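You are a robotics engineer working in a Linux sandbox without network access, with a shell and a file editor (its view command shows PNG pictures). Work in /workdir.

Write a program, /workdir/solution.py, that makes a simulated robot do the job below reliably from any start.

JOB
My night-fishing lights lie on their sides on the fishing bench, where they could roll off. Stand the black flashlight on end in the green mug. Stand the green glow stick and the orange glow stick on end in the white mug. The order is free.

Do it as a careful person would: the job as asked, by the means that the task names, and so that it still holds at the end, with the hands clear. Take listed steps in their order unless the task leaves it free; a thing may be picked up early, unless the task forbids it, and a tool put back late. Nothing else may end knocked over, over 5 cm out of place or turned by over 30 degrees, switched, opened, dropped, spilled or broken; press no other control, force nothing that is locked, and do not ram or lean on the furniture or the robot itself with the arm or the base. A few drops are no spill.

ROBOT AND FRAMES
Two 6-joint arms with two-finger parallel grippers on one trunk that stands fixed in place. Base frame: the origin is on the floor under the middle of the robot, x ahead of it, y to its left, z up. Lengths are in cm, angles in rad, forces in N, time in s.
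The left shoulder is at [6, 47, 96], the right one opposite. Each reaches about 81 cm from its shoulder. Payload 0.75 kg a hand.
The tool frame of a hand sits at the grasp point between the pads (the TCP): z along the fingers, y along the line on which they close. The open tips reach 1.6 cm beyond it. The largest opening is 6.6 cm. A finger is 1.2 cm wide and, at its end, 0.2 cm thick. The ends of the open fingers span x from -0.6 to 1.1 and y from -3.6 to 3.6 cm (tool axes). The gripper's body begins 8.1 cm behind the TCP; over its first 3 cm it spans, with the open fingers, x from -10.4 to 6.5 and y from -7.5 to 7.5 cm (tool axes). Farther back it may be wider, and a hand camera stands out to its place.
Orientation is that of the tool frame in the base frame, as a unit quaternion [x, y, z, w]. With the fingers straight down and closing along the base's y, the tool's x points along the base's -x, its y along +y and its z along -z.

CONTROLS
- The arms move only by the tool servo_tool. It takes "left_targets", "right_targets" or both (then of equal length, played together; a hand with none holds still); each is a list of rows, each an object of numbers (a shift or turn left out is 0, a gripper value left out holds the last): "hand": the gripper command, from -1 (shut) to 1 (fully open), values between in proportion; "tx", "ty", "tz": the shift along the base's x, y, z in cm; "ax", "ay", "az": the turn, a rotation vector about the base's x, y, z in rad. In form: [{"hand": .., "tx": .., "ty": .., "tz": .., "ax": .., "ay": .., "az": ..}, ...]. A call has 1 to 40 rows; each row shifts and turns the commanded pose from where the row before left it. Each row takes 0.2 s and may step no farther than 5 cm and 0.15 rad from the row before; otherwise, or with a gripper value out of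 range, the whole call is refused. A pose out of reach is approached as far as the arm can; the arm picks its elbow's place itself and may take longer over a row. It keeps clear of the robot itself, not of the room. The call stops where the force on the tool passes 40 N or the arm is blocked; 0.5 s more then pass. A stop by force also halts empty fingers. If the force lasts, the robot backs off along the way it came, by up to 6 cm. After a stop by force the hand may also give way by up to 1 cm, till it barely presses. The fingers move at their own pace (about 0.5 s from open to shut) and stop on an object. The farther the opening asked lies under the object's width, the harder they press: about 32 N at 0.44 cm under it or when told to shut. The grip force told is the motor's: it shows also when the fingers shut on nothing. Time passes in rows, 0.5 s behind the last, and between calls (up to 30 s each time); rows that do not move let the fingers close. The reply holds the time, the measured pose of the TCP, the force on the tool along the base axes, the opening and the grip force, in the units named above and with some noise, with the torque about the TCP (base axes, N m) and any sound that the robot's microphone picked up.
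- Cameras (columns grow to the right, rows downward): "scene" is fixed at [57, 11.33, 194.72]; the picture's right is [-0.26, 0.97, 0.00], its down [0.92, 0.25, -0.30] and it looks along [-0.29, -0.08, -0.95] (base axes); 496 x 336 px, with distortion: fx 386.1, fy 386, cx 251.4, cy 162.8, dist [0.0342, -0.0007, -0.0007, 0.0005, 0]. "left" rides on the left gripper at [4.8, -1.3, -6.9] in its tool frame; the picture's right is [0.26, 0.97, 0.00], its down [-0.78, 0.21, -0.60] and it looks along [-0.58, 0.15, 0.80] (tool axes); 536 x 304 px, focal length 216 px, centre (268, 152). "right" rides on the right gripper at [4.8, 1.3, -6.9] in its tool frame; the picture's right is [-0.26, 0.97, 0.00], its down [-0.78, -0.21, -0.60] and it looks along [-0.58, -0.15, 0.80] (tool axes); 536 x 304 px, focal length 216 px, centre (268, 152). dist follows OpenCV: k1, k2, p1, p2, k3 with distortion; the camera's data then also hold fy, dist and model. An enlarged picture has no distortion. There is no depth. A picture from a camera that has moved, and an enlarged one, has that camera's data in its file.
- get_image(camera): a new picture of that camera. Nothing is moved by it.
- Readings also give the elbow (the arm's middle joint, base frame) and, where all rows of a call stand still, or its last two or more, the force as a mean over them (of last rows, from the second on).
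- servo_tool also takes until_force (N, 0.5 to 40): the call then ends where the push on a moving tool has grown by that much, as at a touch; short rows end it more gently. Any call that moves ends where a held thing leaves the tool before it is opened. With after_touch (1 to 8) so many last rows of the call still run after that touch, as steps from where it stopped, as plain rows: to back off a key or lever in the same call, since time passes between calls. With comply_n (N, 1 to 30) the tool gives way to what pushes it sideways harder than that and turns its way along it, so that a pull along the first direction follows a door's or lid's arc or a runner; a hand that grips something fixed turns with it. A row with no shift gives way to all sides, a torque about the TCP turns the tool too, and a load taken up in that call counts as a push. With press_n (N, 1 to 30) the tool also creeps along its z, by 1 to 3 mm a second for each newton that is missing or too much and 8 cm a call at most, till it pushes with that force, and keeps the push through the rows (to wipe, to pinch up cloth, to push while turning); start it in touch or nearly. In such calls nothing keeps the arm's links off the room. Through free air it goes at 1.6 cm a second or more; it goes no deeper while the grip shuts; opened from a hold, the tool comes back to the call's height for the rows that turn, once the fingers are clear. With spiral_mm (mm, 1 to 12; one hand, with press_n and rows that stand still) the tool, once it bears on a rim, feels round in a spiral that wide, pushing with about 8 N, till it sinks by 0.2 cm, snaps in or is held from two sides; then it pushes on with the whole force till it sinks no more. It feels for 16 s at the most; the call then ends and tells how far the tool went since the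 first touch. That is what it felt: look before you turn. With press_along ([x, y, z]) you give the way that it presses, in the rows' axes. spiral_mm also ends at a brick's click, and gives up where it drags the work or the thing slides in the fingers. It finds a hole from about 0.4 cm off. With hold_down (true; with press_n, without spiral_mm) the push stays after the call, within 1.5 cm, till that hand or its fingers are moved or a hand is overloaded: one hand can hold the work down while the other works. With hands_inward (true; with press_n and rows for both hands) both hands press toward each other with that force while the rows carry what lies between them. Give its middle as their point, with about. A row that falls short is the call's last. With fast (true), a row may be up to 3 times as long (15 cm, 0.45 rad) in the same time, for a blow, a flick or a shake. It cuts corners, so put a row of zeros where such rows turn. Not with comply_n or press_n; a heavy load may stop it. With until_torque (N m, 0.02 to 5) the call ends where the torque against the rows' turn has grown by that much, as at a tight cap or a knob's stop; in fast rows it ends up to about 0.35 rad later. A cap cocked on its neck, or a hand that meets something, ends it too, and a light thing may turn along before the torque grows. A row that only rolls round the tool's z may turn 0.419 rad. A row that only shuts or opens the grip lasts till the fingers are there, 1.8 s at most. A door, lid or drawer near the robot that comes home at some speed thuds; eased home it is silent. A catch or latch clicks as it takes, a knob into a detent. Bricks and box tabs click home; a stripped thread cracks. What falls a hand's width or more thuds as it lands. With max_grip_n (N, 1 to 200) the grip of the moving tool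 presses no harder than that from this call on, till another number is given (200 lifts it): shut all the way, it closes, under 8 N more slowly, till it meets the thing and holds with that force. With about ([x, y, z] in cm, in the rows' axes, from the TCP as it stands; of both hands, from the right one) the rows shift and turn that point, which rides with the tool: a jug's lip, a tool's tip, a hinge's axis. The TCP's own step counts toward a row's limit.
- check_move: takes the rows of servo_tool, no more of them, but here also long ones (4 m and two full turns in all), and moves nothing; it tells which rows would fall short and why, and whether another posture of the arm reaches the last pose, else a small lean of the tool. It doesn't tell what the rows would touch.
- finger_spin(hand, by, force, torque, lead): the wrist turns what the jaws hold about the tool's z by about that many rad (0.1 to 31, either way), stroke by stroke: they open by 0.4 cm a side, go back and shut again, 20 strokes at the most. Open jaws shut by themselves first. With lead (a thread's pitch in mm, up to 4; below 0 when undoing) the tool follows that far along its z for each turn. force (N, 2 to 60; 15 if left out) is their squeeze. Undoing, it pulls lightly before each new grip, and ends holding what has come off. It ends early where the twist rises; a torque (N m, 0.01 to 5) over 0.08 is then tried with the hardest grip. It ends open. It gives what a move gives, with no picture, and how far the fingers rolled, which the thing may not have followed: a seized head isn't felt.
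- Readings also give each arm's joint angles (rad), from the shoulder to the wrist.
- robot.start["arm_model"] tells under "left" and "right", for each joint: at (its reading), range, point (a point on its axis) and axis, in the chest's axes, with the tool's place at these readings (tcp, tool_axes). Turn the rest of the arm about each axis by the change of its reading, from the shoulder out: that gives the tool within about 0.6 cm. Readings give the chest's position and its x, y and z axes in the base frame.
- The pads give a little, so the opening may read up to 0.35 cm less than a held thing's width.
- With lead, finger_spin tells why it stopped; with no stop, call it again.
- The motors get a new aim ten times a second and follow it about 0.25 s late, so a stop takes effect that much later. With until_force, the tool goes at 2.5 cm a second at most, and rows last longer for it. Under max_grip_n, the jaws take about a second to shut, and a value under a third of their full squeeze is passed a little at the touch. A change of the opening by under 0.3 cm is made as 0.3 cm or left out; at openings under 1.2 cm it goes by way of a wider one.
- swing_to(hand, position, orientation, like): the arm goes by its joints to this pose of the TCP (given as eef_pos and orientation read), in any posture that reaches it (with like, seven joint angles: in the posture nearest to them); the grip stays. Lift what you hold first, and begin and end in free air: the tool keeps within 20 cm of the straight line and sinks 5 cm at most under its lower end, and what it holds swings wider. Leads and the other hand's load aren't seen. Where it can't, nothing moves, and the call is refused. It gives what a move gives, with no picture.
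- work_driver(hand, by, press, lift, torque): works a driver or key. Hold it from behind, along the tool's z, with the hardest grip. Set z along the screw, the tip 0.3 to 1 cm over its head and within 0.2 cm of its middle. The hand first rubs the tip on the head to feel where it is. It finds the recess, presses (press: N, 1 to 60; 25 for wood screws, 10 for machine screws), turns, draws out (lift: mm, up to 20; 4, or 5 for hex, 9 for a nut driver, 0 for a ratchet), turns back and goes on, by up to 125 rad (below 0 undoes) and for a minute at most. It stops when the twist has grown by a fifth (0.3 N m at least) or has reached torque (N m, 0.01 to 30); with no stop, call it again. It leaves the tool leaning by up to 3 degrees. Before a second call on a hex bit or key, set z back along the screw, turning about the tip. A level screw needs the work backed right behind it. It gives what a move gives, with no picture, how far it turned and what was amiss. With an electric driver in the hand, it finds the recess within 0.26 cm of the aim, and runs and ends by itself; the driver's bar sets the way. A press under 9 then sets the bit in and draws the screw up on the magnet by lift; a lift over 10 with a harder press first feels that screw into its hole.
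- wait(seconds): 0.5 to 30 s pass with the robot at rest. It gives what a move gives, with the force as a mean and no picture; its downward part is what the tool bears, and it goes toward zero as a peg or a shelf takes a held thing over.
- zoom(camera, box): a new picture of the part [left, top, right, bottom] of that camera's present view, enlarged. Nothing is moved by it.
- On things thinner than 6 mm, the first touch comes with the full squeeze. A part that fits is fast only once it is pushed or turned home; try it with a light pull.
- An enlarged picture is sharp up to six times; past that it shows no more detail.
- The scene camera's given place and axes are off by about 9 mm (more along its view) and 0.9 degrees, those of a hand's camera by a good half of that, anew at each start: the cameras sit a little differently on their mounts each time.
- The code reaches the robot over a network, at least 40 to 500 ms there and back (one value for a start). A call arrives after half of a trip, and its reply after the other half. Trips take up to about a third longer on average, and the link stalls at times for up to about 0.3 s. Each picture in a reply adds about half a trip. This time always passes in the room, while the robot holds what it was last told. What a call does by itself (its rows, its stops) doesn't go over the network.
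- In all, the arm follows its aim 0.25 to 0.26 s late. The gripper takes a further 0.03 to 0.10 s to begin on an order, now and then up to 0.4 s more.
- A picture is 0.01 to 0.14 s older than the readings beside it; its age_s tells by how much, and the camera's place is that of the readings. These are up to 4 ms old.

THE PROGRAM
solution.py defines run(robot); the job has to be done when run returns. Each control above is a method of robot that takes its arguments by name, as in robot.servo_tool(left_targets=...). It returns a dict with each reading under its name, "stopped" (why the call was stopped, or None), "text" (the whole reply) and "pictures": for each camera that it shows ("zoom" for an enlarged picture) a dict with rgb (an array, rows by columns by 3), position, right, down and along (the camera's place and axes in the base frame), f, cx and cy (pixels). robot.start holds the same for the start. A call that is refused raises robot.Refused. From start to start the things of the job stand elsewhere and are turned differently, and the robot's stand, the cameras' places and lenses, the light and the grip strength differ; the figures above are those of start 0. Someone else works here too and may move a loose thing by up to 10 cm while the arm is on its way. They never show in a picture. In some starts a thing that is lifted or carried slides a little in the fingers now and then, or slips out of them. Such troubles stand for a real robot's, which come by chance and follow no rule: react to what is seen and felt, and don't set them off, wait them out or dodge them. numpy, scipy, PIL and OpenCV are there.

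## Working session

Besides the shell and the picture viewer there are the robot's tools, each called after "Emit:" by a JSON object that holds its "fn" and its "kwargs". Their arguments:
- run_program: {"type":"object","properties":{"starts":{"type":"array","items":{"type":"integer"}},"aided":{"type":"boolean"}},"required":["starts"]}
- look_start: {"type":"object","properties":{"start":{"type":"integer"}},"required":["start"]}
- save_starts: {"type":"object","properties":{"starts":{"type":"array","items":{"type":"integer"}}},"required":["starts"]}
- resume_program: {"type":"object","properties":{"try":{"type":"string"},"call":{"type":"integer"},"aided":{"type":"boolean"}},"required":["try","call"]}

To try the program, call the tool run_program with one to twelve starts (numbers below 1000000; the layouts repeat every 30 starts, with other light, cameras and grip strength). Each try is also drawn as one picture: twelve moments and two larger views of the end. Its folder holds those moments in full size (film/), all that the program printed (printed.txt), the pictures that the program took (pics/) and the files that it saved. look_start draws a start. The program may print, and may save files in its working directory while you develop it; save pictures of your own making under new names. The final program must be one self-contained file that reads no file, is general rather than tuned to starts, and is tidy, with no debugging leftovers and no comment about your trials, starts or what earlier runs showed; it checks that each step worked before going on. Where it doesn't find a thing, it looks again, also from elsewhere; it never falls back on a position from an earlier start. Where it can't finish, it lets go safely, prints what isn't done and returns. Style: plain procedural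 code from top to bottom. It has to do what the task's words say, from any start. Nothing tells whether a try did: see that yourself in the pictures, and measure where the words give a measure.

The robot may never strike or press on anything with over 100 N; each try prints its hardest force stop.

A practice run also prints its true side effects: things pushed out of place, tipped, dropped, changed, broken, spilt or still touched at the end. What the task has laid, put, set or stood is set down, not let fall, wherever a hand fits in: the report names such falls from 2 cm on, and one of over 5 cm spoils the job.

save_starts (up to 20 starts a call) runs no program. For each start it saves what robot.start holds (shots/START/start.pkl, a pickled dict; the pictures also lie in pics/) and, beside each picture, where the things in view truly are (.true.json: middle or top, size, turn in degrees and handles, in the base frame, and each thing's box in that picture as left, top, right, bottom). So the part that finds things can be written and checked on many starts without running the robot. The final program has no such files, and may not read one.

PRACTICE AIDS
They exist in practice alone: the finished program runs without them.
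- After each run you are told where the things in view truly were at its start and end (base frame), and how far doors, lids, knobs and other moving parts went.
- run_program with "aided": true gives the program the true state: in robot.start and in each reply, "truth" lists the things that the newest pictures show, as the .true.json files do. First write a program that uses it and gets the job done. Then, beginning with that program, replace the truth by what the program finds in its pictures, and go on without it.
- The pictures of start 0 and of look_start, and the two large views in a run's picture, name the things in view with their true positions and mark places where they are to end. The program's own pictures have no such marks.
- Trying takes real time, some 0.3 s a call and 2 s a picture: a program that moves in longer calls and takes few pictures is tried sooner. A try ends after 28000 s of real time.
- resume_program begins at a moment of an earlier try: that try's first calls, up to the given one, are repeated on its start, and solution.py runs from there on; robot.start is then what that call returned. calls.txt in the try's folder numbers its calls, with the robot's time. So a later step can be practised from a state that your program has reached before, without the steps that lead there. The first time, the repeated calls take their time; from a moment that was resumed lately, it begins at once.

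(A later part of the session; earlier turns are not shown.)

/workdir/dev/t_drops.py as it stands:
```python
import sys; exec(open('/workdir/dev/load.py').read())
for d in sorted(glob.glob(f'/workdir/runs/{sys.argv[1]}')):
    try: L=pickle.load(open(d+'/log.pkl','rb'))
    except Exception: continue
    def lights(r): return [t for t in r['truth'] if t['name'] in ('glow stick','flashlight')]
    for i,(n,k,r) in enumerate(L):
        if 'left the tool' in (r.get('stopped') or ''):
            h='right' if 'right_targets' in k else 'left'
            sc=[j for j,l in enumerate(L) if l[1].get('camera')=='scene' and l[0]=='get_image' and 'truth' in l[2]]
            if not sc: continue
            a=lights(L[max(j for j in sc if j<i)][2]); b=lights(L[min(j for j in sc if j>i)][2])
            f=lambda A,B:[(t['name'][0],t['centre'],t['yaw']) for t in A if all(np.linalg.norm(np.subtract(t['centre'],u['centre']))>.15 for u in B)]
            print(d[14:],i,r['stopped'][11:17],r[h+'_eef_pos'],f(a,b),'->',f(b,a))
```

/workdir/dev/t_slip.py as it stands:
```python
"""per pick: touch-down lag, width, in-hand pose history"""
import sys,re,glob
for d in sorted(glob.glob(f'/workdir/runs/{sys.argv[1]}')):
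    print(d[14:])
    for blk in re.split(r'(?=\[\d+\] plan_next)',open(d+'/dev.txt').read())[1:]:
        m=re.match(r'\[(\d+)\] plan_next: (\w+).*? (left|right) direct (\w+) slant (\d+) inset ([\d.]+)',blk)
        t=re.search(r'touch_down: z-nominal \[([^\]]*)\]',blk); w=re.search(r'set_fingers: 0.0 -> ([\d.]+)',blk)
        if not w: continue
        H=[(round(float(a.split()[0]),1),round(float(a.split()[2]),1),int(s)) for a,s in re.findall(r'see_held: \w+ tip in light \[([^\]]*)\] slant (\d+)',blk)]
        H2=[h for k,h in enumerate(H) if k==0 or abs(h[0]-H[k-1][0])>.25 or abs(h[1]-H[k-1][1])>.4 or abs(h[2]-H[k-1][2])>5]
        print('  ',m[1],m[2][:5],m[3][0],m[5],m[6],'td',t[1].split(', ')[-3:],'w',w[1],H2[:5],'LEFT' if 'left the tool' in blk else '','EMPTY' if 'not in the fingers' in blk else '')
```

Emit:
{"fn": "run_program", "kwargs": {"starts": [27,117,94,107,110,114,115,108,116,98,102,106], "aided": true}}

```text
start 27: the program ran to its end; ended at 386 s after 266 calls; force stops 0; side effects: none; picture: runs/018_start27/film.png
truly, at the start (base frame, cm): flashlight middle [38.2, -16.9, 90.0], turned -109.0 degrees; mug middle [49.2, -23.0, 92.7], turned 180.0 degrees; glow stick middle [49.1, -10.6, 88.7], turned -41.0 degrees; mug middle [43.2, 2.8, 92.7], turned -145.0 degrees; glow stick middle [41.3, 16.5, 88.7], turned 170.0 degrees; aerator switch middle [49.4, 37.5, 98.5], turned to -0.0 degrees (shut 0.0, open 50.0); morel mushroom middle [47.3, -41.8, 89.3], turned 164.0 degrees; ice maker start button middle [62.1, -21.0, 94.0], slid to -0.0 (shut 0.0, open 0.4); morel mushroom middle [47.2, -46.9, 89.3], turned 172.0 degrees; morel mushroom middle [58.2, -37.1, 89.3], turned -176.0 degrees; ice maker lid middle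 [72.7, -14.8, 109.4], turned to -0.0 degrees (shut 0.0, open 100.0)
truly, at the end (base frame, cm): flashlight middle [51.0, -23.2, 93.7], turned -161.0 degrees; mug middle [49.2, -23.0, 92.7], turned 180.0 degrees; glow stick middle [43.1, 3.6, 95.7], turned -2.0 degrees; mug middle [43.2, 2.8, 92.7], turned -145.0 degrees; glow stick middle [45.5, 4.8, 95.7], turned -134.0 degrees; aerator switch middle [49.4, 37.5, 98.5], turned to -0.0 degrees (shut 0.0, open 50.0); morel mushroom middle [47.2, -46.9, 89.3], turned 172.0 degrees; morel mushroom middle [47.3, -41.8, 89.3], turned 164.0 degrees; minnow pail middle [63.1, 37.0, 96.0], turned -90.0 degrees; morel mushroom middle [58.2, -46.9, 89.3], turned 172.0 degrees; morel mushroom middle [58.3, -42.2, 89.3], turned -163.0 degrees; morel mushroom middle [58.2, -37.1, 89.3], turned -176.0 degrees; dehydrator door middle [57.0, -75.4, 103.2], turned to 0.0 degrees (shut 0.0, open 120.0)
truly, parts that move: aerator switch turns from 0 (shut) to 50 (open) degrees: -0 at the start, -0 to -0 on the way, -0 at the end; ice maker start button slides from 0 (shut) to 4 (open) mm: -0 at the start, -0 to -0 on the way, -0 at the end; ice maker lid turns from 0 (shut) to 100 (open) degrees: -0 at the start, -0 to -0 on the way, -0 at the end; dehydrator door turns from 0 (shut) to 120 (open) degrees: 0 at the start, 0 to 0 on the way, 0 at the end; camp cabinet top drawer slides from 0 (shut) to 392 (open) mm: 0 at the start, 0 to 0 on the way, 0 at the end; camp cabinet third drawer slides from 0 (shut) to 392 (open) mm: 0 at the start, 0 to 0 on the way, 0 at the end
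The flashlight is not where it was.
The flashlight has slid in the fingers.
   STOPPED 156 stopped in row 7 (right hand): the held thing left the tool; the commanded pose is now the measured one
The green stick is not in the fingers.
   STOPPED 186 stopped in row 9 (right hand): the held thing left the tool; the commanded pose is now the measured one
The green stick is not in the fingers.
The green stick is not in the fingers.
The flashlight stands in the green mug.
The green stick stands in the white mug.
The orange stick stands in the white mug.

start 117: the program ran to its end; ended at 208 s after 157 calls; force stops 1, the hardest at 40 N; side effects: none; picture: runs/018_start117/film.png
truly, at the start (base frame, cm): flashlight middle [38.2, -16.9, 90.0], turned -109.0 degrees; mug middle [49.2, -23.0, 92.7], turned 180.0 degrees; glow stick middle [49.1, -10.6, 88.7], turned -41.0 degrees; mug middle [43.2, 2.8, 92.7], turned -145.0 degrees; glow stick middle [41.3, 16.5, 88.7], turned 170.0 degrees; aerator switch middle [49.4, 37.5, 98.5], turned to -0.0 degrees (shut 0.0, open 50.0); minnow pail middle [63.1, 37.0, 96.0], turned -90.0 degrees; ice maker start button middle [62.1, -21.0, 94.0], slid to -0.0 (shut 0.0, open 0.4); morel mushroom middle [47.3, -41.8, 89.3], turned 164.0 degrees; morel mushroom middle [47.2, -46.9, 89.3], turned 172.0 degrees; morel mushroom middle [58.2, -37.1, 89.3], turned -176.0 degrees; ice maker lid middle [72.7, -14.8, 109.4], turned to -0.0 degrees (shut 0.0, open 100.0)
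truly, at the end (base frame, cm): flashlight middle [51.0, -23.4, 93.7], turned -156.0 degrees; mug middle [49.2, -23.0, 92.7], turned 179.0 degrees; glow stick middle [43.4, 4.1, 95.7], turned -148.0 degrees; mug middle [43.2, 2.8, 92.7], turned -145.0 degrees; glow stick middle [46.3, 4.0, 95.7], turned -130.0 degrees; morel mushroom middle [47.2, -46.9, 89.3], turned 172.0 degrees; scale hook middle [72.0, 5.0, 143.6], slid to -0.0 (shut 0.0, open 3.5); morel mushroom middle [47.3, -41.8, 89.3], turned 164.0 degrees; aerator switch middle [49.4, 37.5, 98.5], turned to -0.0 degrees (shut 0.0, open 50.0); minnow pail middle [63.1, 37.0, 96.0], turned -90.0 degrees; morel mushroom middle [58.2, -46.9, 89.3], turned 172.0 degrees; morel mushroom middle [58.3, -42.2, 89.3], turned -163.0 degrees; morel mushroom middle [58.2, -37.1, 89.3], turned -176.0 degrees; dehydrator door middle [57.0, -75.4, 103.2], turned to 0.0 degrees (shut 0.0, open 120.0)
truly, parts that move: aerator switch turns from 0 (shut) to 50 (open) degrees: -0 at the start, -0 to -0 on the way, -0 at the end; ice maker start button slides from 0 (shut) to 4 (open) mm: -0 at the start, -0 to -0 on the way, -0 at the end; ice maker lid turns from 0 (shut) to 100 (open) degrees: -0 at the start, -0 to -0 on the way, -0 at the end; dehydrator door turns from 0 (shut) to 120 (open) degrees: 0 at the start, 0 to 0 on the way, 0 at the end; camp cabinet top drawer slides from 0 (shut) to 392 (open) mm: 0 at the start, 0 to 0 on the way, 0 at the end; scale hook slides from 0 (shut) to 35 (open) mm: -0 at the start, -0 to -0 on the way, -0 at the end; camp cabinet third drawer slides from 0 (shut) to 392 (open) mm: 0 at the start, 0 to 0 on the way, 0 at the end
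   STOPPED 124 stopped in row 9 (right hand): the force on the tool passed its limit at 40 N (the readings are from after the stop); the commanded pose is now the measured one
The flashlight stands in the green mug.
The green stick stands in the white mug.
The orange stick stands in the white mug.

start 94: the program ran to its end; ended at 241 s after 165 calls; force stops 0; side effects: none; picture: runs/018_start94/film.png
truly, at the start (base frame, cm): flashlight middle [38.6, -34.7, 90.0], turned -73.0 degrees; mug middle [50.7, -30.9, 92.7], turned -48.0 degrees; glow stick middle [46.8, -15.1, 88.7], turned -50.0 degrees; mug middle [45.1, 2.6, 92.7], turned -154.0 degrees; glow stick middle [50.2, 17.0, 88.7], turned 155.0 degrees; aerator switch middle [49.4, 32.5, 98.5], turned to -0.0 degrees (shut 0.0, open 50.0); minnow pail middle [63.1, 32.0, 96.0], turned -90.0 degrees; morel mushroom middle [47.3, -46.8, 89.3], turned 164.0 degrees; ice maker start button middle [62.1, -26.0, 94.0], slid to -0.0 (shut 0.0, open 0.4); morel mushroom middle [47.2, -51.9, 89.3], turned 172.0 degrees; morel mushroom middle [58.2, -42.1, 89.3], turned -176.0 degrees
truly, at the end (base frame, cm): flashlight middle [49.7, -29.6, 93.7], turned -32.0 degrees; mug middle [50.5, -30.9, 92.7], turned -50.0 degrees; glow stick middle [44.4, 3.5, 95.6], turned -13.0 degrees; mug middle [45.1, 2.6, 92.7], turned -154.0 degrees; glow stick middle [48.2, 4.5, 95.7], turned -144.0 degrees; aerator switch middle [49.4, 32.5, 98.5], turned to -0.0 degrees (shut 0.0, open 50.0); morel mushroom middle [47.3, -46.8, 89.3], turned 164.0 degrees; morel mushroom middle [47.2, -51.9, 89.3], turned 172.0 degrees; minnow pail middle [63.1, 32.0, 96.0], turned -90.0 degrees; morel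 mushroom middle [58.3, -47.2, 89.3], turned -163.0 degrees; morel mushroom middle [58.2, -51.9, 89.3], turned 172.0 degrees; morel mushroom middle [58.2, -42.1, 89.3], turned -176.0 degrees
truly, parts that move: aerator switch turns from 0 (shut) to 50 (open) degrees: -0 at the start, -0 to -0 on the way, -0 at the end; ice maker start button slides from 0 (shut) to 4 (open) mm: -0 at the start, -0 to -0 on the way, -0 at the end; dehydrator door turns from 0 (shut) to 120 (open) degrees: 0 at the start, 0 to 0 on the way, 0 at the end; ice maker lid turns from 0 (shut) to 100 (open) degrees: -0 at the start, -0 to -0 on the way, -0 at the end; camp cabinet third drawer slides from 0 (shut) to 392 (open) mm: 0 at the start, 0 to 0 on the way, 0 at the end
The flashlight stands in the green mug.
The green stick stands in the white mug.
The orange stick stands in the white mug.

start 107: the program ran to its end; ended at 260 s after 179 calls; force stops 0; side effects: none; picture: runs/018_start107/film.png
truly, at the start (base frame, cm): flashlight middle [51.9, -33.8, 90.0], turned -6.0 degrees; mug middle [54.6, -9.8, 92.7], turned 113.0 degrees; glow stick middle [45.3, -11.5, 88.7], turned -86.0 degrees; mug middle [48.1, 8.7, 92.7], turned -159.0 degrees; glow stick middle [54.0, 17.4, 88.7], turned -7.0 degrees; morel mushroom middle [52.3, -41.8, 89.3], turned 164.0 degrees; ice maker start button middle [67.1, -21.0, 94.0], slid to -0.0 (shut 0.0, open 0.4); aerator switch middle [54.4, 37.5, 98.5], turned to -0.0 degrees (shut 0.0, open 50.0); morel mushroom middle [52.2, -46.9, 89.3], turned 172.0 degrees
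truly, at the end (base frame, cm): flashlight middle [55.7, -11.8, 93.7], turned -57.0 degrees; mug middle [54.6, -9.8, 92.7], turned 113.0 degrees; glow stick middle [51.5, 9.2, 95.7], turned -142.0 degrees; mug middle [48.1, 8.7, 92.7], turned -159.0 degrees; glow stick middle [47.3, 9.1, 95.7], turned -13.0 degrees; aerator switch middle [54.4, 37.5, 98.5], turned to -0.0 degrees (shut 0.0, open 50.0); morel mushroom middle [52.2, -46.9, 89.3], turned 172.0 degrees; morel mushroom middle [52.3, -41.8, 89.3], turned 164.0 degrees; minnow pail middle [68.1, 37.0, 96.0], turned -90.0 degrees; morel mushroom middle [63.2, -46.9, 89.3], turned 172.0 degrees
truly, parts that move: ice maker start button slides from 0 (shut) to 4 (open) mm: -0 at the start, -0 to -0 on the way, -0 at the end; aerator switch turns from 0 (shut) to 50 (open) degrees: -0 at the start, -0 to -0 on the way, -0 at the end; dehydrator door turns from 0 (shut) to 120 (open) degrees: 0 at the start, 0 to 0 on the way, 0 at the end; ice maker lid turns from 0 (shut) to 100 (open) degrees: -0 at the start, -0 to -0 on the way, -0 at the end; camp cabinet top drawer slides from 0 (shut) to 392 (open) mm: 0 at the start, 0 to 0 on the way, 0 at the end; camp cabinet third drawer slides from 0 (shut) to 392 (open) mm: 0 at the start, 0 to 0 on the way, 0 at the end; scale hook slides from 0 (shut) to 35 (open) mm: -0 at the start, -0 to -0 on the way, -0 at the end
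The flashlight stands in the green mug.
The green stick stands in the white mug.
The orange stick stands in the white mug.

start 110: the program ran to its end; ended at 214 s after 151 calls; force stops 0; side effects: none; picture: runs/018_start110/film.png
truly, at the start (base frame, cm): flashlight middle [37.9, -22.6, 90.0], turned 90.0 degrees; mug middle [47.7, -8.2, 92.7], turned -72.0 degrees; glow stick middle [37.2, -9.0, 88.7], turned 91.0 degrees; mug middle [48.1, 7.3, 92.7], turned -130.0 degrees; glow stick middle [45.9, 23.5, 88.7], turned 136.0 degrees; morel mushroom middle [47.3, -36.8, 89.3], turned 164.0 degrees; ice maker start button middle [62.1, -16.0, 94.0], slid to -0.0 (shut 0.0, open 0.4); morel mushroom middle [47.2, -41.9, 89.3], turned 172.0 degrees; morel mushroom middle [58.3, -32.1, 89.3], turned -176.0 degrees; morel mushroom middle [58.3, -37.2, 89.3], turned -163.0 degrees; ice maker lid middle [72.7, -9.8, 109.4], turned to -0.0 degrees (shut 0.0, open 100.0); aerator switch middle [49.4, 42.5, 98.5], turned to -0.0 degrees (shut 0.0, open 50.0)
truly, at the end (base frame, cm): flashlight middle [47.2, -7.2, 93.7], turned 121.0 degrees; mug middle [47.7, -8.2, 92.7], turned -72.0 degrees; glow stick middle [47.9, 8.7, 95.7], turned 65.0 degrees; mug middle [48.1, 7.3, 92.7], turned -130.0 degrees; glow stick middle [50.3, 8.3, 95.7], turned -113.0 degrees; aerator switch middle [49.4, 42.5, 98.5], turned to -0.0 degrees (shut 0.0, open 50.0); morel mushroom middle [47.2, -41.9, 89.3], turned 172.0 degrees; morel mushroom middle [47.3, -36.8, 89.3], turned 164.0 degrees; minnow pail middle [63.1, 42.0, 96.0], turned -90.0 degrees; dehydrator door middle [57.0, -70.4, 103.2], turned to 0.0 degrees (shut 0.0, open 120.0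); morel mushroom middle [58.3, -41.9, 89.3], turned 172.0 degrees; morel mushroom middle [58.3, -37.2, 89.3], turned -163.0 degrees; morel mushroom middle [58.3, -32.1, 89.3], turned -176.0 degrees
truly, parts that move: ice maker start button slides from 0 (shut) to 4 (open) mm: -0 at the start, -0 to -0 on the way, -0 at the end; ice maker lid turns from 0 (shut) to 100 (open) degrees: -0 at the start, -0 to -0 on the way, -0 at the end; aerator switch turns from 0 (shut) to 50 (open) degrees: -0 at the start, -0 to -0 on the way, -0 at the end; dehydrator door turns from 0 (shut) to 120 (open) degrees: 0 at the start, 0 to 0 on the way, 0 at the end
The flashlight stands in the green mug.
The green stick stands in the white mug.
The orange stick stands in the white mug.

start 114: the program ran to its end; ended at 282 s after 162 calls; force stops 0; side effects: none; picture: runs/018_start114/film.png
truly, at the start (base frame, cm): flashlight middle [37.3, -31.4, 90.0], turned 93.0 degrees; mug middle [49.2, -18.0, 92.7], turned 180.0 degrees; glow stick middle [43.3, -5.3, 88.7], turned -63.0 degrees; mug middle [47.7, 10.6, 92.7], turned -178.0 degrees; glow stick middle [46.0, 24.1, 88.7], turned -137.0 degrees; morel mushroom middle [47.3, -36.8, 89.3], turned 164.0 degrees; ice maker start button middle [62.1, -16.0, 94.0], slid to -0.0 (shut 0.0, open 0.4); aerator switch middle [49.4, 42.5, 98.5], turned to -0.0 degrees (shut 0.0, open 50.0)
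truly, at the end (base frame, cm): flashlight middle [50.3, -18.6, 93.7], turned 25.0 degrees; mug middle [49.2, -18.0, 92.7], turned 180.0 degrees; glow stick middle [58.7, 17.3, 95.7], turned 11.0 degrees; mug middle [55.1, 16.8, 92.7], turned 176.0 degrees; glow stick middle [56.4, 15.4, 95.7], turned 110.0 degrees; aerator switch middle [49.4, 42.5, 98.5], turned to -0.0 degrees (shut 0.0, open 50.0); morel mushroom middle [47.2, -41.9, 89.3], turned 172.0 degrees; morel mushroom middle [47.3, -36.8, 89.3], turned 164.0 degrees; minnow pail middle [63.1, 42.0, 96.0], turned -90.0 degrees; dehydrator door middle [57.0, -70.4, 103.2], turned to 0.0 degrees (shut 0.0, open 120.0); morel mushroom middle [58.2, -41.9, 89.3], turned 172.0 degrees; morel mushroom middle [58.3, -37.2, 89.3], turned -163.0 degrees; morel mushroom middle [58.2, -32.1, 89.3], turned -176.0 degrees
truly, parts that move: ice maker start button slides from 0 (shut) to 4 (open) mm: -0 at the start, -0 to -0 on the way, -0 at the end; aerator switch turns from 0 (shut) to 50 (open) degrees: -0 at the start, -0 to -0 on the way, -0 at the end; dehydrator door turns from 0 (shut) to 120 (open) degrees: 0 at the start, 0 to 0 on the way, 0 at the end; ice maker lid turns from 0 (shut) to 100 (open) degrees: -0 at the start, -0 to -0 on the way, -0 at the end; camp cabinet top drawer slides from 0 (shut) to 392 (open) mm: 0 at the start, 0 to 0 on the way, 0 at the end; camp cabinet third drawer slides from 0 (shut) to 392 (open) mm: 0 at the start, 0 to 0 on the way, 0 at the end; scale hook slides from 0 (shut) to 35 (open) mm: -0 at the start, -0 to -0 on the way, -0 at the end
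The flashlight stands in the green mug.
The green stick stands in the white mug.
The orange stick stands in the white mug.

start 115: the program ran to its end; ended at 279 s after 162 calls; force stops 0; side effects: none; picture: runs/018_start115/film.png
truly, at the start (base frame, cm): flashlight middle [45.7, -33.1, 90.0], turned 1.0 degrees; mug middle [51.0, -23.5, 92.7], turned -161.0 degrees; glow stick middle [47.6, -9.9, 88.7], turned 138.0 degrees; mug middle [44.7, 8.4, 92.7], turned 124.0 degrees; glow stick middle [44.8, 22.8, 88.7], turned -12.0 degrees; morel mushroom middle [47.3, -41.8, 89.3], turned 164.0 degrees; ice maker start button middle [62.1, -21.0, 94.0], slid to -0.0 (shut 0.0, open 0.4); aerator switch middle [49.4, 37.5, 98.5], turned to -0.0 degrees (shut 0.0, open 50.0); morel mushroom middle [47.2, -46.9, 89.3], turned 172.0 degrees; morel mushroom middle [58.2, -37.1, 89.3], turned -176.0 degrees; ice maker lid middle [72.7, -14.8, 109.4], turned to -0.0 degrees (shut 0.0, open 100.0)
truly, at the end (base frame, cm): flashlight middle [53.0, -23.2, 93.7], turned 45.0 degrees; mug middle [51.0, -23.5, 92.7], turned -160.0 degrees; glow stick middle [44.0, 6.5, 95.7], turned -143.0 degrees; mug middle [44.7, 8.4, 92.7], turned 124.0 degrees; glow stick middle [46.3, 8.1, 95.7], turned -38.0 degrees; aerator switch middle [49.4, 37.5, 98.5], turned to -0.0 degrees (shut 0.0, open 50.0); morel mushroom middle [47.2, -46.9, 89.3], turned 172.0 degrees; morel mushroom middle [47.3, -41.8, 89.3], turned 164.0 degrees; minnow pail middle [63.1, 37.0, 96.0], turned -90.0 degrees; morel mushroom middle [58.2, -46.9, 89.3], turned 172.0 degrees; morel mushroom middle [58.3, -42.2, 89.3], turned -163.0 degrees; morel mushroom middle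 [58.2, -37.1, 89.3], turned -176.0 degrees; dehydrator door middle [57.0, -75.4, 103.2], turned to 0.0 degrees (shut 0.0, open 120.0)
truly, parts that move: ice maker start button slides from 0 (shut) to 4 (open) mm: -0 at the start, -0 to -0 on the way, -0 at the end; aerator switch turns from 0 (shut) to 50 (open) degrees: -0 at the start, -0 to -0 on the way, -0 at the end; ice maker lid turns from 0 (shut) to 100 (open) degrees: -0 at the start, -0 to -0 on the way, -0 at the end; dehydrator door turns from 0 (shut) to 120 (open) degrees: 0 at the start, 0 to 0 on the way, 0 at the end; scale hook slides from 0 (shut) to 35 (open) mm: -0 at the start, -0 to -0 on the way, -0 at the end; camp cabinet third drawer slides from 0 (shut) to 392 (open) mm: 0 at the start, 0 to 0 on the way, 0 at the end
The flashlight stands in the green mug.
The green stick stands in the white mug.
The orange stick stands in the white mug.

start 108: the program ran to its end; ended at 235 s after 184 calls; force stops 0; side effects: none; picture: runs/018_start108/film.png
truly, at the start (base frame, cm): flashlight middle [37.7, -16.0, 90.0], turned -85.0 degrees; mug middle [50.2, -4.5, 92.7], turned 81.0 degrees; glow stick middle [46.7, 5.5, 88.7], turned -11.0 degrees; mug middle [49.2, 24.8, 92.7], turned 94.0 degrees; glow stick middle [52.9, 38.8, 88.7], turned 152.0 degrees; dehydrator door middle [57.0, -55.4, 103.2], turned to 0.0 degrees (shut 0.0, open 120.0); morel mushroom middle [47.2, -26.9, 89.3], turned 172.0 degrees; morel mushroom middle [47.3, -21.8, 89.3], turned 164.0 degrees; morel mushroom middle [58.3, -26.9, 89.3], turned 172.0 degrees; ice maker start button middle [62.1, -1.0, 94.0], slid to -0.0 (shut 0.0, open 0.4)
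truly, at the end (base frame, cm): flashlight middle [50.0, -6.4, 93.7], turned 95.0 degrees; mug middle [50.2, -4.5, 92.7], turned 81.0 degrees; glow stick middle [50.9, 22.7, 95.7], turned -69.0 degrees; mug middle [49.2, 24.8, 92.7], turned 94.0 degrees; glow stick middle [47.7, 22.4, 95.7], turned -144.0 degrees; aerator switch middle [49.4, 57.5, 98.5], turned to -0.0 degrees (shut 0.0, open 50.0); dehydrator door middle [57.0, -55.4, 103.2], turned to 0.0 degrees (shut 0.0, open 120.0); minnow pail middle [63.1, 57.0, 96.0], turned -90.0 degrees; morel mushroom middle [47.2, -26.9, 89.3], turned 172.0 degrees; morel mushroom middle [47.3, -21.8, 89.3], turned 164.0 degrees; morel mushroom middle [58.3, -26.9, 89.3], turned 172.0 degrees
truly, parts that move: dehydrator door turns from 0 (shut) to 120 (open) degrees: 0 at the start, 0 to 0 on the way, 0 at the end; ice maker start button slides from 0 (shut) to 4 (open) mm: -0 at the start, -0 to -0 on the way, -0 at the end; aerator switch turns from 0 (shut) to 50 (open) degrees: -0 at the start, -0 to -0 on the way, -0 at the end; ice maker lid turns from 0 (shut) to 100 (open) degrees: -0 at the start, -0 to -0 on the way, -0 at the end; camp cabinet third drawer slides from 0 (shut) to 392 (open) mm: 0 at the start, 0 to 0 on the way, 0 at the end; scale hook slides from 0 (shut) to 35 (open) mm: -0 at the start, -0 to -0 on the way, -0 at the end
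   STOPPED 122 stopped in row 6 (left hand): the held thing left the tool; the commanded pose is now the measured one
The orange stick is not in the fingers.
The flashlight stands in the green mug.
The green stick stands in the white mug.
The orange stick stands in the white mug.

start 116: the program ran to its end; ended at 329 s after 215 calls; force stops 0; side effects: none; picture: runs/018_start116/film.png
truly, at the start (base frame, cm): flashlight middle [49.1, -36.9, 90.0], turned -79.0 degrees; mug middle [49.9, -25.2, 92.7], turned -175.0 degrees; glow stick middle [37.5, -14.1, 88.7], turned 82.0 degrees; mug middle [44.3, 6.5, 92.7], turned 1.0 degrees; glow stick middle [43.9, 18.8, 88.7], turned 86.0 degrees; aerator switch middle [49.4, 32.5, 98.5], turned to -0.0 degrees (shut 0.0, open 50.0); minnow pail middle [63.1, 32.0, 96.0], turned -90.0 degrees; ice maker start button middle [62.1, -26.0, 94.0], slid to -0.0 (shut 0.0, open 0.4); morel mushroom middle [47.3, -46.8, 89.3], turned 164.0 degrees; ice maker lid middle [72.7, -19.8, 109.4], turned to -0.0 degrees (shut 0.0, open 100.0)
truly, at the end (base frame, cm): flashlight middle [51.5, -24.9, 93.7], turned -162.0 degrees; mug middle [49.9, -25.1, 92.7], turned -175.0 degrees; glow stick middle [43.8, 6.9, 95.7], turned -163.0 degrees; mug middle [44.3, 6.5, 92.7], turned 1.0 degrees; glow stick middle [40.9, 6.0, 95.7], turned 7.0 degrees; aerator switch middle [49.4, 32.5, 98.5], turned to -0.0 degrees (shut 0.0, open 50.0); morel mushroom middle [47.3, -46.8, 89.3], turned 164.0 degrees; morel mushroom middle [47.2, -51.9, 89.3], turned 172.0 degrees; minnow pail middle [63.1, 32.0, 96.0], turned -90.0 degrees; morel mushroom middle [58.3, -47.2, 89.3], turned -163.0 degrees;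 morel mushroom middle [58.2, -51.9, 89.3], turned 172.0 degrees; morel mushroom middle [58.2, -42.1, 89.3], turned -176.0 degrees
truly, parts that move: aerator switch turns from 0 (shut) to 50 (open) degrees: -0 at the start, -0 to -0 on the way, -0 at the end; ice maker start button slides from 0 (shut) to 4 (open) mm: -0 at the start, -0 to -0 on the way, -0 at the end; ice maker lid turns from 0 (shut) to 100 (open) degrees: -0 at the start, -0 to -0 on the way, -0 at the end; dehydrator door turns from 0 (shut) to 120 (open) degrees: 0 at the start, 0 to 0 on the way, 0 at the end; camp cabinet third drawer slides from 0 (shut) to 392 (open) mm: 0 at the start, 0 to 0 on the way, 0 at the end; scale hook slides from 0 (shut) to 35 (open) mm: -0 at the start, -0 to -0 on the way, -0 at the end; dehydrator lower tray slides from 0 (shut) to 220 (open) mm: 0 at the start, 0 to 0 on the way, 0 at the end
The white mug doesn't show below the orange stick.
The white mug doesn't show below the orange stick.
The flashlight stands in the green mug.
The green stick stands in the white mug.
The orange stick stands in the white mug.

start 98: the program ran to its end; ended at 305 s after 207 calls; force stops 0; side effects: none; picture: runs/018_start98/film.png
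truly, at the start (base frame, cm): flashlight middle [49.9, -32.3, 90.0], turned -171.0 degrees; mug middle [54.2, -23.0, 92.7], turned 180.0 degrees; glow stick middle [53.5, -10.2, 88.7], turned 63.0 degrees; mug middle [57.4, 11.0, 92.7], turned -7.0 degrees; glow stick middle [45.3, 13.5, 88.7], turned -94.0 degrees; aerator switch middle [54.4, 37.5, 98.5], turned to -0.0 degrees (shut 0.0, open 50.0); minnow pail middle [68.1, 37.0, 96.0], turned -90.0 degrees; morel mushroom middle [52.3, -41.8, 89.3], turned 164.0 degrees; ice maker start button middle [67.1, -21.0, 94.0], slid to -0.0 (shut 0.0, open 0.4)
truly, at the end (base frame, cm): flashlight middle [55.9, -22.8, 93.7], turned -169.0 degrees; mug middle [54.3, -23.0, 92.7], turned -180.0 degrees; glow stick middle [54.1, 11.2, 95.7], turned -33.0 degrees; mug middle [57.2, 11.1, 92.7], turned -4.0 degrees; glow stick middle [56.8, 11.2, 95.7], turned -126.0 degrees; aerator switch middle [54.4, 37.5, 98.5], turned to -0.0 degrees (shut 0.0, open 50.0); morel mushroom middle [52.2, -46.9, 89.3], turned 172.0 degrees; morel mushroom middle [52.3, -41.8, 89.3], turned 164.0 degrees; morel mushroom middle [63.3, -46.9, 89.3], turned 172.0 degrees; minnow pail middle [68.1, 37.0, 96.0], turned -90.0 degrees; morel mushroom middle [63.3, -42.2, 89.3], turned -163.0 degrees; morel mushroom middle [63.3, -37.1, 89.3], turned -176.0 degrees; dehydrator door middle [62.0, -75.4, 103.2], turned to 0.0 degrees (shut 0.0, open 120.0)
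truly, parts that move: aerator switch turns from 0 (shut) to 50 (open) degrees: -0 at the start, -0 to -0 on the way, -0 at the end; ice maker start button slides from 0 (shut) to 4 (open) mm: -0 at the start, -0 to -0 on the way, -0 at the end; dehydrator door turns from 0 (shut) to 120 (open) degrees: 0 at the start, 0 to 0 on the way, 0 at the end; ice maker lid turns from 0 (shut) to 100 (open) degrees: -0 at the start, -0 to -0 on the way, -0 at the end; camp cabinet top drawer slides from 0 (shut) to 392 (open) mm: 0 at the start, 0 to 0 on the way, 0 at the end; camp cabinet third drawer slides from 0 (shut) to 392 (open) mm: 0 at the start, 0 to 0 on the way, 0 at the end
The flashlight is not where it was.
   STOPPED 47 stopped in row 6 (left hand): the held thing left the tool; the commanded pose is now the measured one
The orange stick is not in the fingers.
The flashlight stands in the green mug.
The green stick stands in the white mug.
The orange stick stands in the white mug.

start 102: the program ran to its end; ended at 312 s after 207 calls; force stops 0; side effects: none; picture: runs/018_start102/film.png
truly, at the start (base frame, cm): flashlight middle [38.0, -31.5, 90.0], turned -82.0 degrees; mug middle [49.6, -23.4, 92.7], turned 4.0 degrees; glow stick middle [40.4, -12.5, 88.7], turned 137.0 degrees; mug middle [43.4, 3.2, 92.7], turned -117.0 degrees; glow stick middle [39.9, 18.3, 88.7], turned 73.0 degrees; aerator switch middle [49.4, 37.5, 98.5], turned to -0.0 degrees (shut 0.0, open 50.0); minnow pail middle [63.1, 37.0, 96.0], turned -90.0 degrees; morel mushroom middle [47.3, -41.8, 89.3], turned 164.0 degrees; ice maker start button middle [62.1, -21.0, 94.0], slid to -0.0 (shut 0.0, open 0.4); morel mushroom middle [47.2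, -46.9, 89.3], turned 172.0 degrees; morel mushroom middle [58.2, -37.1, 89.3], turned -176.0 degrees; ice maker lid middle [72.7, -14.8, 109.4], turned to -0.0 degrees (shut 0.0, open 100.0)
truly, at the end (base frame, cm): flashlight middle [47.8, -23.8, 93.7], turned 14.0 degrees; mug middle [49.6, -23.4, 92.7], turned 4.0 degrees; glow stick middle [45.9, 4.4, 95.7], turned -103.0 degrees; mug middle [43.4, 3.2, 92.7], turned -117.0 degrees; glow stick middle [41.7, 4.2, 95.7], turned 162.0 degrees; aerator switch middle [49.4, 37.5, 98.5], turned to -0.0 degrees (shut 0.0, open 50.0); morel mushroom middle [47.2, -46.9, 89.3], turned 172.0 degrees; morel mushroom middle [47.3, -41.8, 89.3], turned 164.0 degrees; minnow pail middle [63.1, 37.0, 96.0], turned -90.0 degrees; morel mushroom middle [58.2, -46.9, 89.3], turned 172.0 degrees; morel mushroom middle [58.3, -42.2, 89.3], turned -163.0 degrees; morel mushroom middle [58.2, -37.1, 89.3], turned -176.0 degrees; dehydrator door middle [57.0, -75.4, 103.2], turned to 0.0 degrees (shut 0.0, open 120.0)
truly, parts that move: aerator switch turns from 0 (shut) to 50 (open) degrees: -0 at the start, -0 to -0 on the way, -0 at the end; ice maker start button slides from 0 (shut) to 4 (open) mm: -0 at the start, -0 to -0 on the way, -0 at the end; ice maker lid turns from 0 (shut) to 100 (open) degrees: -0 at the start, -0 to -0 on the way, -0 at the end; dehydrator door turns from 0 (shut) to 120 (open) degrees: 0 at the start, 0 to 0 on the way, 0 at the end; camp cabinet third drawer slides from 0 (shut) to 392 (open) mm: 0 at the start, 0 to 0 on the way, 0 at the end; camp cabinet top drawer slides from 0 (shut) to 392 (open) mm: 0 at the start, 0 to 0 on the way, 0 at the end; scale hook slides from 0 (shut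) to 35 (open) mm: -0 at the start, -0 to -0 on the way, -0 at the end
   STOPPED 124 stopped in row 6 (left hand): the held thing left the tool; the commanded pose is now the measured one
The orange stick is not in the fingers.
The orange stick is not in the fingers.
The flashlight stands in the green mug.
The green stick stands in the white mug.
The orange stick stands in the white mug.

start 106: the program ran to its end; ended at 308 s after 202 calls; force stops 0; side effects: none; picture: runs/018_start106/film.png
truly, at the start (base frame, cm): flashlight middle [43.6, -29.1, 90.0], turned -97.0 degrees; mug middle [53.3, -18.9, 92.7], turned -85.0 degrees; glow stick middle [42.6, -14.1, 88.7], turned 92.0 degrees; mug middle [48.4, 12.3, 92.7], turned 126.0 degrees; glow stick middle [52.3, 25.1, 88.7], turned -167.0 degrees; morel mushroom middle [52.3, -36.8, 89.3], turned 164.0 degrees; morel mushroom middle [52.2, -41.9, 89.3], turned 172.0 degrees; ice maker start button middle [67.1, -16.0, 94.0], slid to -0.0 (shut 0.0, open 0.4); morel mushroom middle [63.3, -32.1, 89.3], turned -176.0 degrees
truly, at the end (base frame, cm): flashlight middle [53.3, -18.4, 93.7], turned 108.0 degrees; mug middle [53.4, -18.9, 92.7], turned -86.0 degrees; glow stick middle [50.5, 10.6, 95.7], turned -32.0 degrees; mug middle [48.4, 12.4, 92.7], turned 126.0 degrees; glow stick middle [46.9, 11.1, 95.7], turned 171.0 degrees; morel mushroom middle [52.2, -41.9, 89.3], turned 172.0 degrees; morel mushroom middle [52.3, -36.8, 89.3], turned 164.0 degrees; minnow pail middle [68.1, 42.0, 96.0], turned -90.0 degrees; dehydrator door middle [62.0, -70.4, 103.2], turned to 0.0 degrees (shut 0.0, open 120.0); morel mushroom middle [63.3, -41.9, 89.3], turned 172.0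 degrees
truly, parts that move: ice maker start button slides from 0 (shut) to 4 (open) mm: -0 at the start, -0 to -0 on the way, -0 at the end; dehydrator door turns from 0 (shut) to 120 (open) degrees: 0 at the start, 0 to 0 on the way, 0 at the end; ice maker lid turns from 0 (shut) to 100 (open) degrees: -0 at the start, -0 to -0 on the way, -0 at the end; camp cabinet top drawer slides from 0 (shut) to 392 (open) mm: 0 at the start, 0 to 0 on the way, 0 at the end; camp cabinet third drawer slides from 0 (shut) to 392 (open) mm: 0 at the start, 0 to 0 on the way, 0 at the end; aerator switch turns from 0 (shut) to 50 (open) degrees: -0 at the start, -0 to -0 on the way, -0 at the end; scale hook slides from 0 (shut) to 35 (open) mm: -0 at the start, -0 to -0 on the way, -0 at the end
The flashlight is not where it was.
The flashlight stands in the green mug.
The green stick stands in the white mug.
The orange stick stands in the white mug.
```

```bash
cd /workdir; grep -B3 -A4 "STOPPED 124" runs/018_start117/dev.txt | cut -c1-170; python dev/t_slip.py '018*' | cut -c1-170; python dev/t_drops.py '018*'; python dev/t_above.py '018_start116'
```

```text
[121] set_fingers: 0.0 -> 1.34 at [46.97 -8.47 90.49] F [-16.0, -17.8, -3.7] play [ 3.31 20.89  7.69  1.6   5.79  4.33]
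[123] fit_light: green stick [-2.55  0.08  2.02] z[-0.98  0.01  0.18] q [0.65 1.  ]
[123] see_held: True tip in light [ 0.11 -0.03 -2.88] slant 80
!!    STOPPED 124 stopped in row 9 (right hand): the force on the tool passed its limit at 40 N (the readings are from after the stop); the commanded pose is now the meas
[125] swing: True [ 50.91 -11.64 115.75] q [0.46 0.4  0.91 0.65 1.26 2.2 ]
[126] fit_light: green stick [-2.54  0.08  2.12] z[-0.98  0.02  0.18] q [0.62 0.95]
[126] see_held: True tip in light [-0.01 -0.03 -2.88] slant 80
[126] fit_mug: mug [45.11  3.52 97.45] z[-0.03  0.02  1.  ] q [0.32 0.64]
018_start102
   11 flash r 52 1.8 td ['0.07', '-0.11', '-0.03'] w 3.82 [(0.6, -3.2, 52)]  
   53 green r 60 3.0 td ['-0.38', '-0.41', '-0.34'] w 1.44 [(0.1, -3.0, 62)]  
   107 orang l 60 3.0 td ['-0.29', '-0.28', '-0.11'] w 1.42 [] LEFT EMPTY
   133 orang l 67 3.0 td ['0.41', '0.31', '0.34'] w 0.0 []  EMPTY
   155 orang l 74 3.0 td ['-0.38', '-0.36', '-0.24'] w 1.41 [(-0.2, -3.7, 76)]  
018_start106
   26 flash r 62 1.8 td ['-0.06', '-0.33', '-0.36'] w 3.7 [(0.6, -3.2, 62)]  
   71 green r 74 3.0 td ['-0.19', '-0.2', '-0.2'] w 1.3 [(0.3, -4.1, 72)]  
   120 orang l 80 3.0 td ['-0.94', '-1.01', '-1.0'] w 1.37 [(0.2, -3.9, 81)]  
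018_start107
   11 flash r 52 1.8 td ['0.01', '-0.24', '-0.25'] w 3.82 [(0.6, -3.2, 52)]  
   55 green r 74 3.0 td ['-0.16', '-0.16', '-0.15'] w 1.3 [(0.2, -3.6, 76)]  
   105 orang l 60 1.8 td ['-0.57', '-0.58', '-0.57'] w 1.44 [(0.3, -5.3, 59)]  
018_start108
   11 flash r 52 1.8 td ['0.11', '-0.28', '-0.2'] w 3.92 [(0.6, -3.2, 52)]  
   56 green l 60 3.0 td ['-0.2', '-0.2', '-0.19'] w 1.47 [(0.3, -4.1, 60), (-0.0, -4.0, 60)]  
   103 orang l 60 3.0 td ['-0.79', '-0.8', '-0.78'] w 1.44 [] LEFT EMPTY
   133 orang l 67 3.0 td ['-1.17', '-1.18', '-1.14'] w 1.47 [(0.4, -3.9, 68)]  
018_start110
   12 orang l 67 3.0 td ['-0.62', '-0.6', '-0.6'] w 1.45 [(0.5, -4.2, 65)]  
   60 green r 67 3.0 td ['-0.44', '-0.45', '-0.31'] w 1.41 [(0.5, -3.1, 65), (0.2, -3.2, 66)]  
   109 flash r 52 1.8 td ['0.07', '-0.07', '-0.02'] w 3.9 [(0.6, -3.2, 52)]  
018_start114
   11 flash r 52 1.8 td ['-0.03', '-0.29', '-0.33'] w 3.78 [(0.6, -3.2, 52), (0.8, -2.9, 46)]  
   57 green l 60 3.0 td ['-0.25', '-0.25', '-0.25'] w 1.43 [(0.1, -4.0, 59)]  
   102 orang l 60 3.0 td ['-0.35', '-0.36', '-0.29'] w 1.46 [(0.3, -3.7, 60)]  
018_start115
   11 orang l 60 3.0 td ['-0.42', '-0.43', '-0.4'] w 1.45 [(0.4, -4.1, 59), (0.1, -4.3, 56)]  
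   65 flash r 52 1.8 td ['-0.07', '-0.32', '-0.33'] w 3.77 [(0.6, -3.2, 52)]  
   109 green r 67 3.0 td ['-0.29', '-0.31', '-0.31'] w 1.4 [(0.3, -3.9, 66)]  
018_start116
   11 green r 60 3.0 td ['-0.13', '-0.11', '-0.12'] w 1.47 [(0.3, -4.1, 61)]  
   62 flash r 52 1.8 td ['0.17', '-0.09', '-0.12'] w 3.84 [(0.6, -3.2, 52)]  
   109 orang l 80 3.0 td ['-0.43', '-0.43', '-0.22'] w 1.35 [(-0.3, -3.7, 81)]  
   167 orang l 67 3.0 td ['-0.65', '-0.65', '-0.64'] w 1.47 [(0.5, -4.1, 67)]  
018_start117
   11 orang l 60 3.0 td ['-0.08', '-0.09', '-0.08'] w 1.46 [(0.2, -4.8, 57)]  
   56 flash r 47 1.8 td ['-0.04', '-0.25', '-0.29'] w 3.86 [(0.6, -3.2, 47), (1.0, -3.2, 46)]  
   101 green r 80 4.0 td ['-0.64', '-0.64', '-0.23'] w 1.34 [(0.1, -2.9, 80)]  
018_start27
   11 orang l 60 3.0 td ['-0.04', '-0.02', '-0.0'] w 1.44 [(0.6, -4.2, 56), (-0.0, -5.0, 57)]  
   87 flash r 52 1.8 td ['-0.01', '-0.14', '-0.15'] w 3.63 [(0.6, -3.2, 52), (0.8, -2.8, 46)]  
   138 green r 80 4.0 td ['-0.43', '-0.43', '-0.41'] w 1.44 [] LEFT EMPTY
   165 green r 74 4.0 td ['-0.33', '-0.33', '-0.24'] w 1.29 [] LEFT EMPTY
   194 green r 80 4.0 td ['0.48', '0.33', '0.46'] w 0.0 []  EMPTY
   218 green r 80 4.0 td ['-0.45', '-0.46', '-0.41'] w 1.44 [(0.0, -3.8, 81)]  
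018_start94
   12 flash r 52 1.8 td ['0.17', '-0.07', '-0.02'] w 3.9 [(0.6, -3.2, 52)]  
   56 orang l 60 3.0 td ['-0.49', '-0.51', '-0.5'] w 1.45 [(0.4, -4.1, 60)]  
   112 green r 60 3.0 td ['0.04', '0.04', '0.05'] w 1.43 [(0.4, -4.3, 56)]  
018_start98
   29 orang l 74 3.0 td ['-0.55', '-0.57', '-0.34'] w 1.44 [] LEFT EMPTY
   58 orang l 60 3.0 td ['-0.28', '-0.26', '-0.23'] w 1.44 [(0.1, -4.1, 60)]  
   111 green r 80 4.0 td ['-0.21', '-0.22', '-0.23'] w 1.44 [(0.3, -3.1, 78)]  
   162 flash r 62 1.8 td ['0.24', '0.27', '0.25'] w 3.89 [(0.6, -3.2, 62), (0.2, -3.2, 60)]  
018_start102 124 row 6  [43.02, 22.03, 97.26] [('g', [39.9, 18.3, 88.7], 73.0)] -> [('g', [40.6, 19.2, 88.7], 75.0)]
018_start108 122 row 6  [49.23, 40.75, 97.02] [('g', [52.9, 38.8, 88.7], 152.0)] -> [('g', [52.7, 39.1, 88.7], 153.0)]
018_start27 156 row 7  [47.27, -9.41, 96.12] [('g', [49.1, -10.6, 88.7], -41.0)] -> [('g', [49.1, -11.8, 88.7], -38.0)]
018_start27 186 row 9  [48.99, -9.62, 100.42] [('g', [49.1, -11.8, 88.7], -38.0)] -> [('g', [49.7, -9.8, 88.7], -40.0)]
018_start98 47 row 6  [47.18, 17.05, 95.93] [('g', [45.3, 13.5, 88.7], -94.0)] -> [('g', [46.0, 13.6, 88.7], -94.0)]
art116:33 0.69 mug 0.56/0.63 err -0.4,0.1 h 11.6
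art116:37 0.77 mug 0.51/0.68 err -0.3,0.3 h 10.5
art116:135 0.64 mug 0.01/0.08 err 2.3,2.0 h 17.0
art116:143 0.72 mug 0.11/0.65 err -0.0,-0.1 h 16.5
art116:191 0.67 mug 0.50/0.58 err -0.1,-0.0 h 16.7
art116:195 0.52 mug 0.51/0.65 err -0.1,0.1 h 9.9
```

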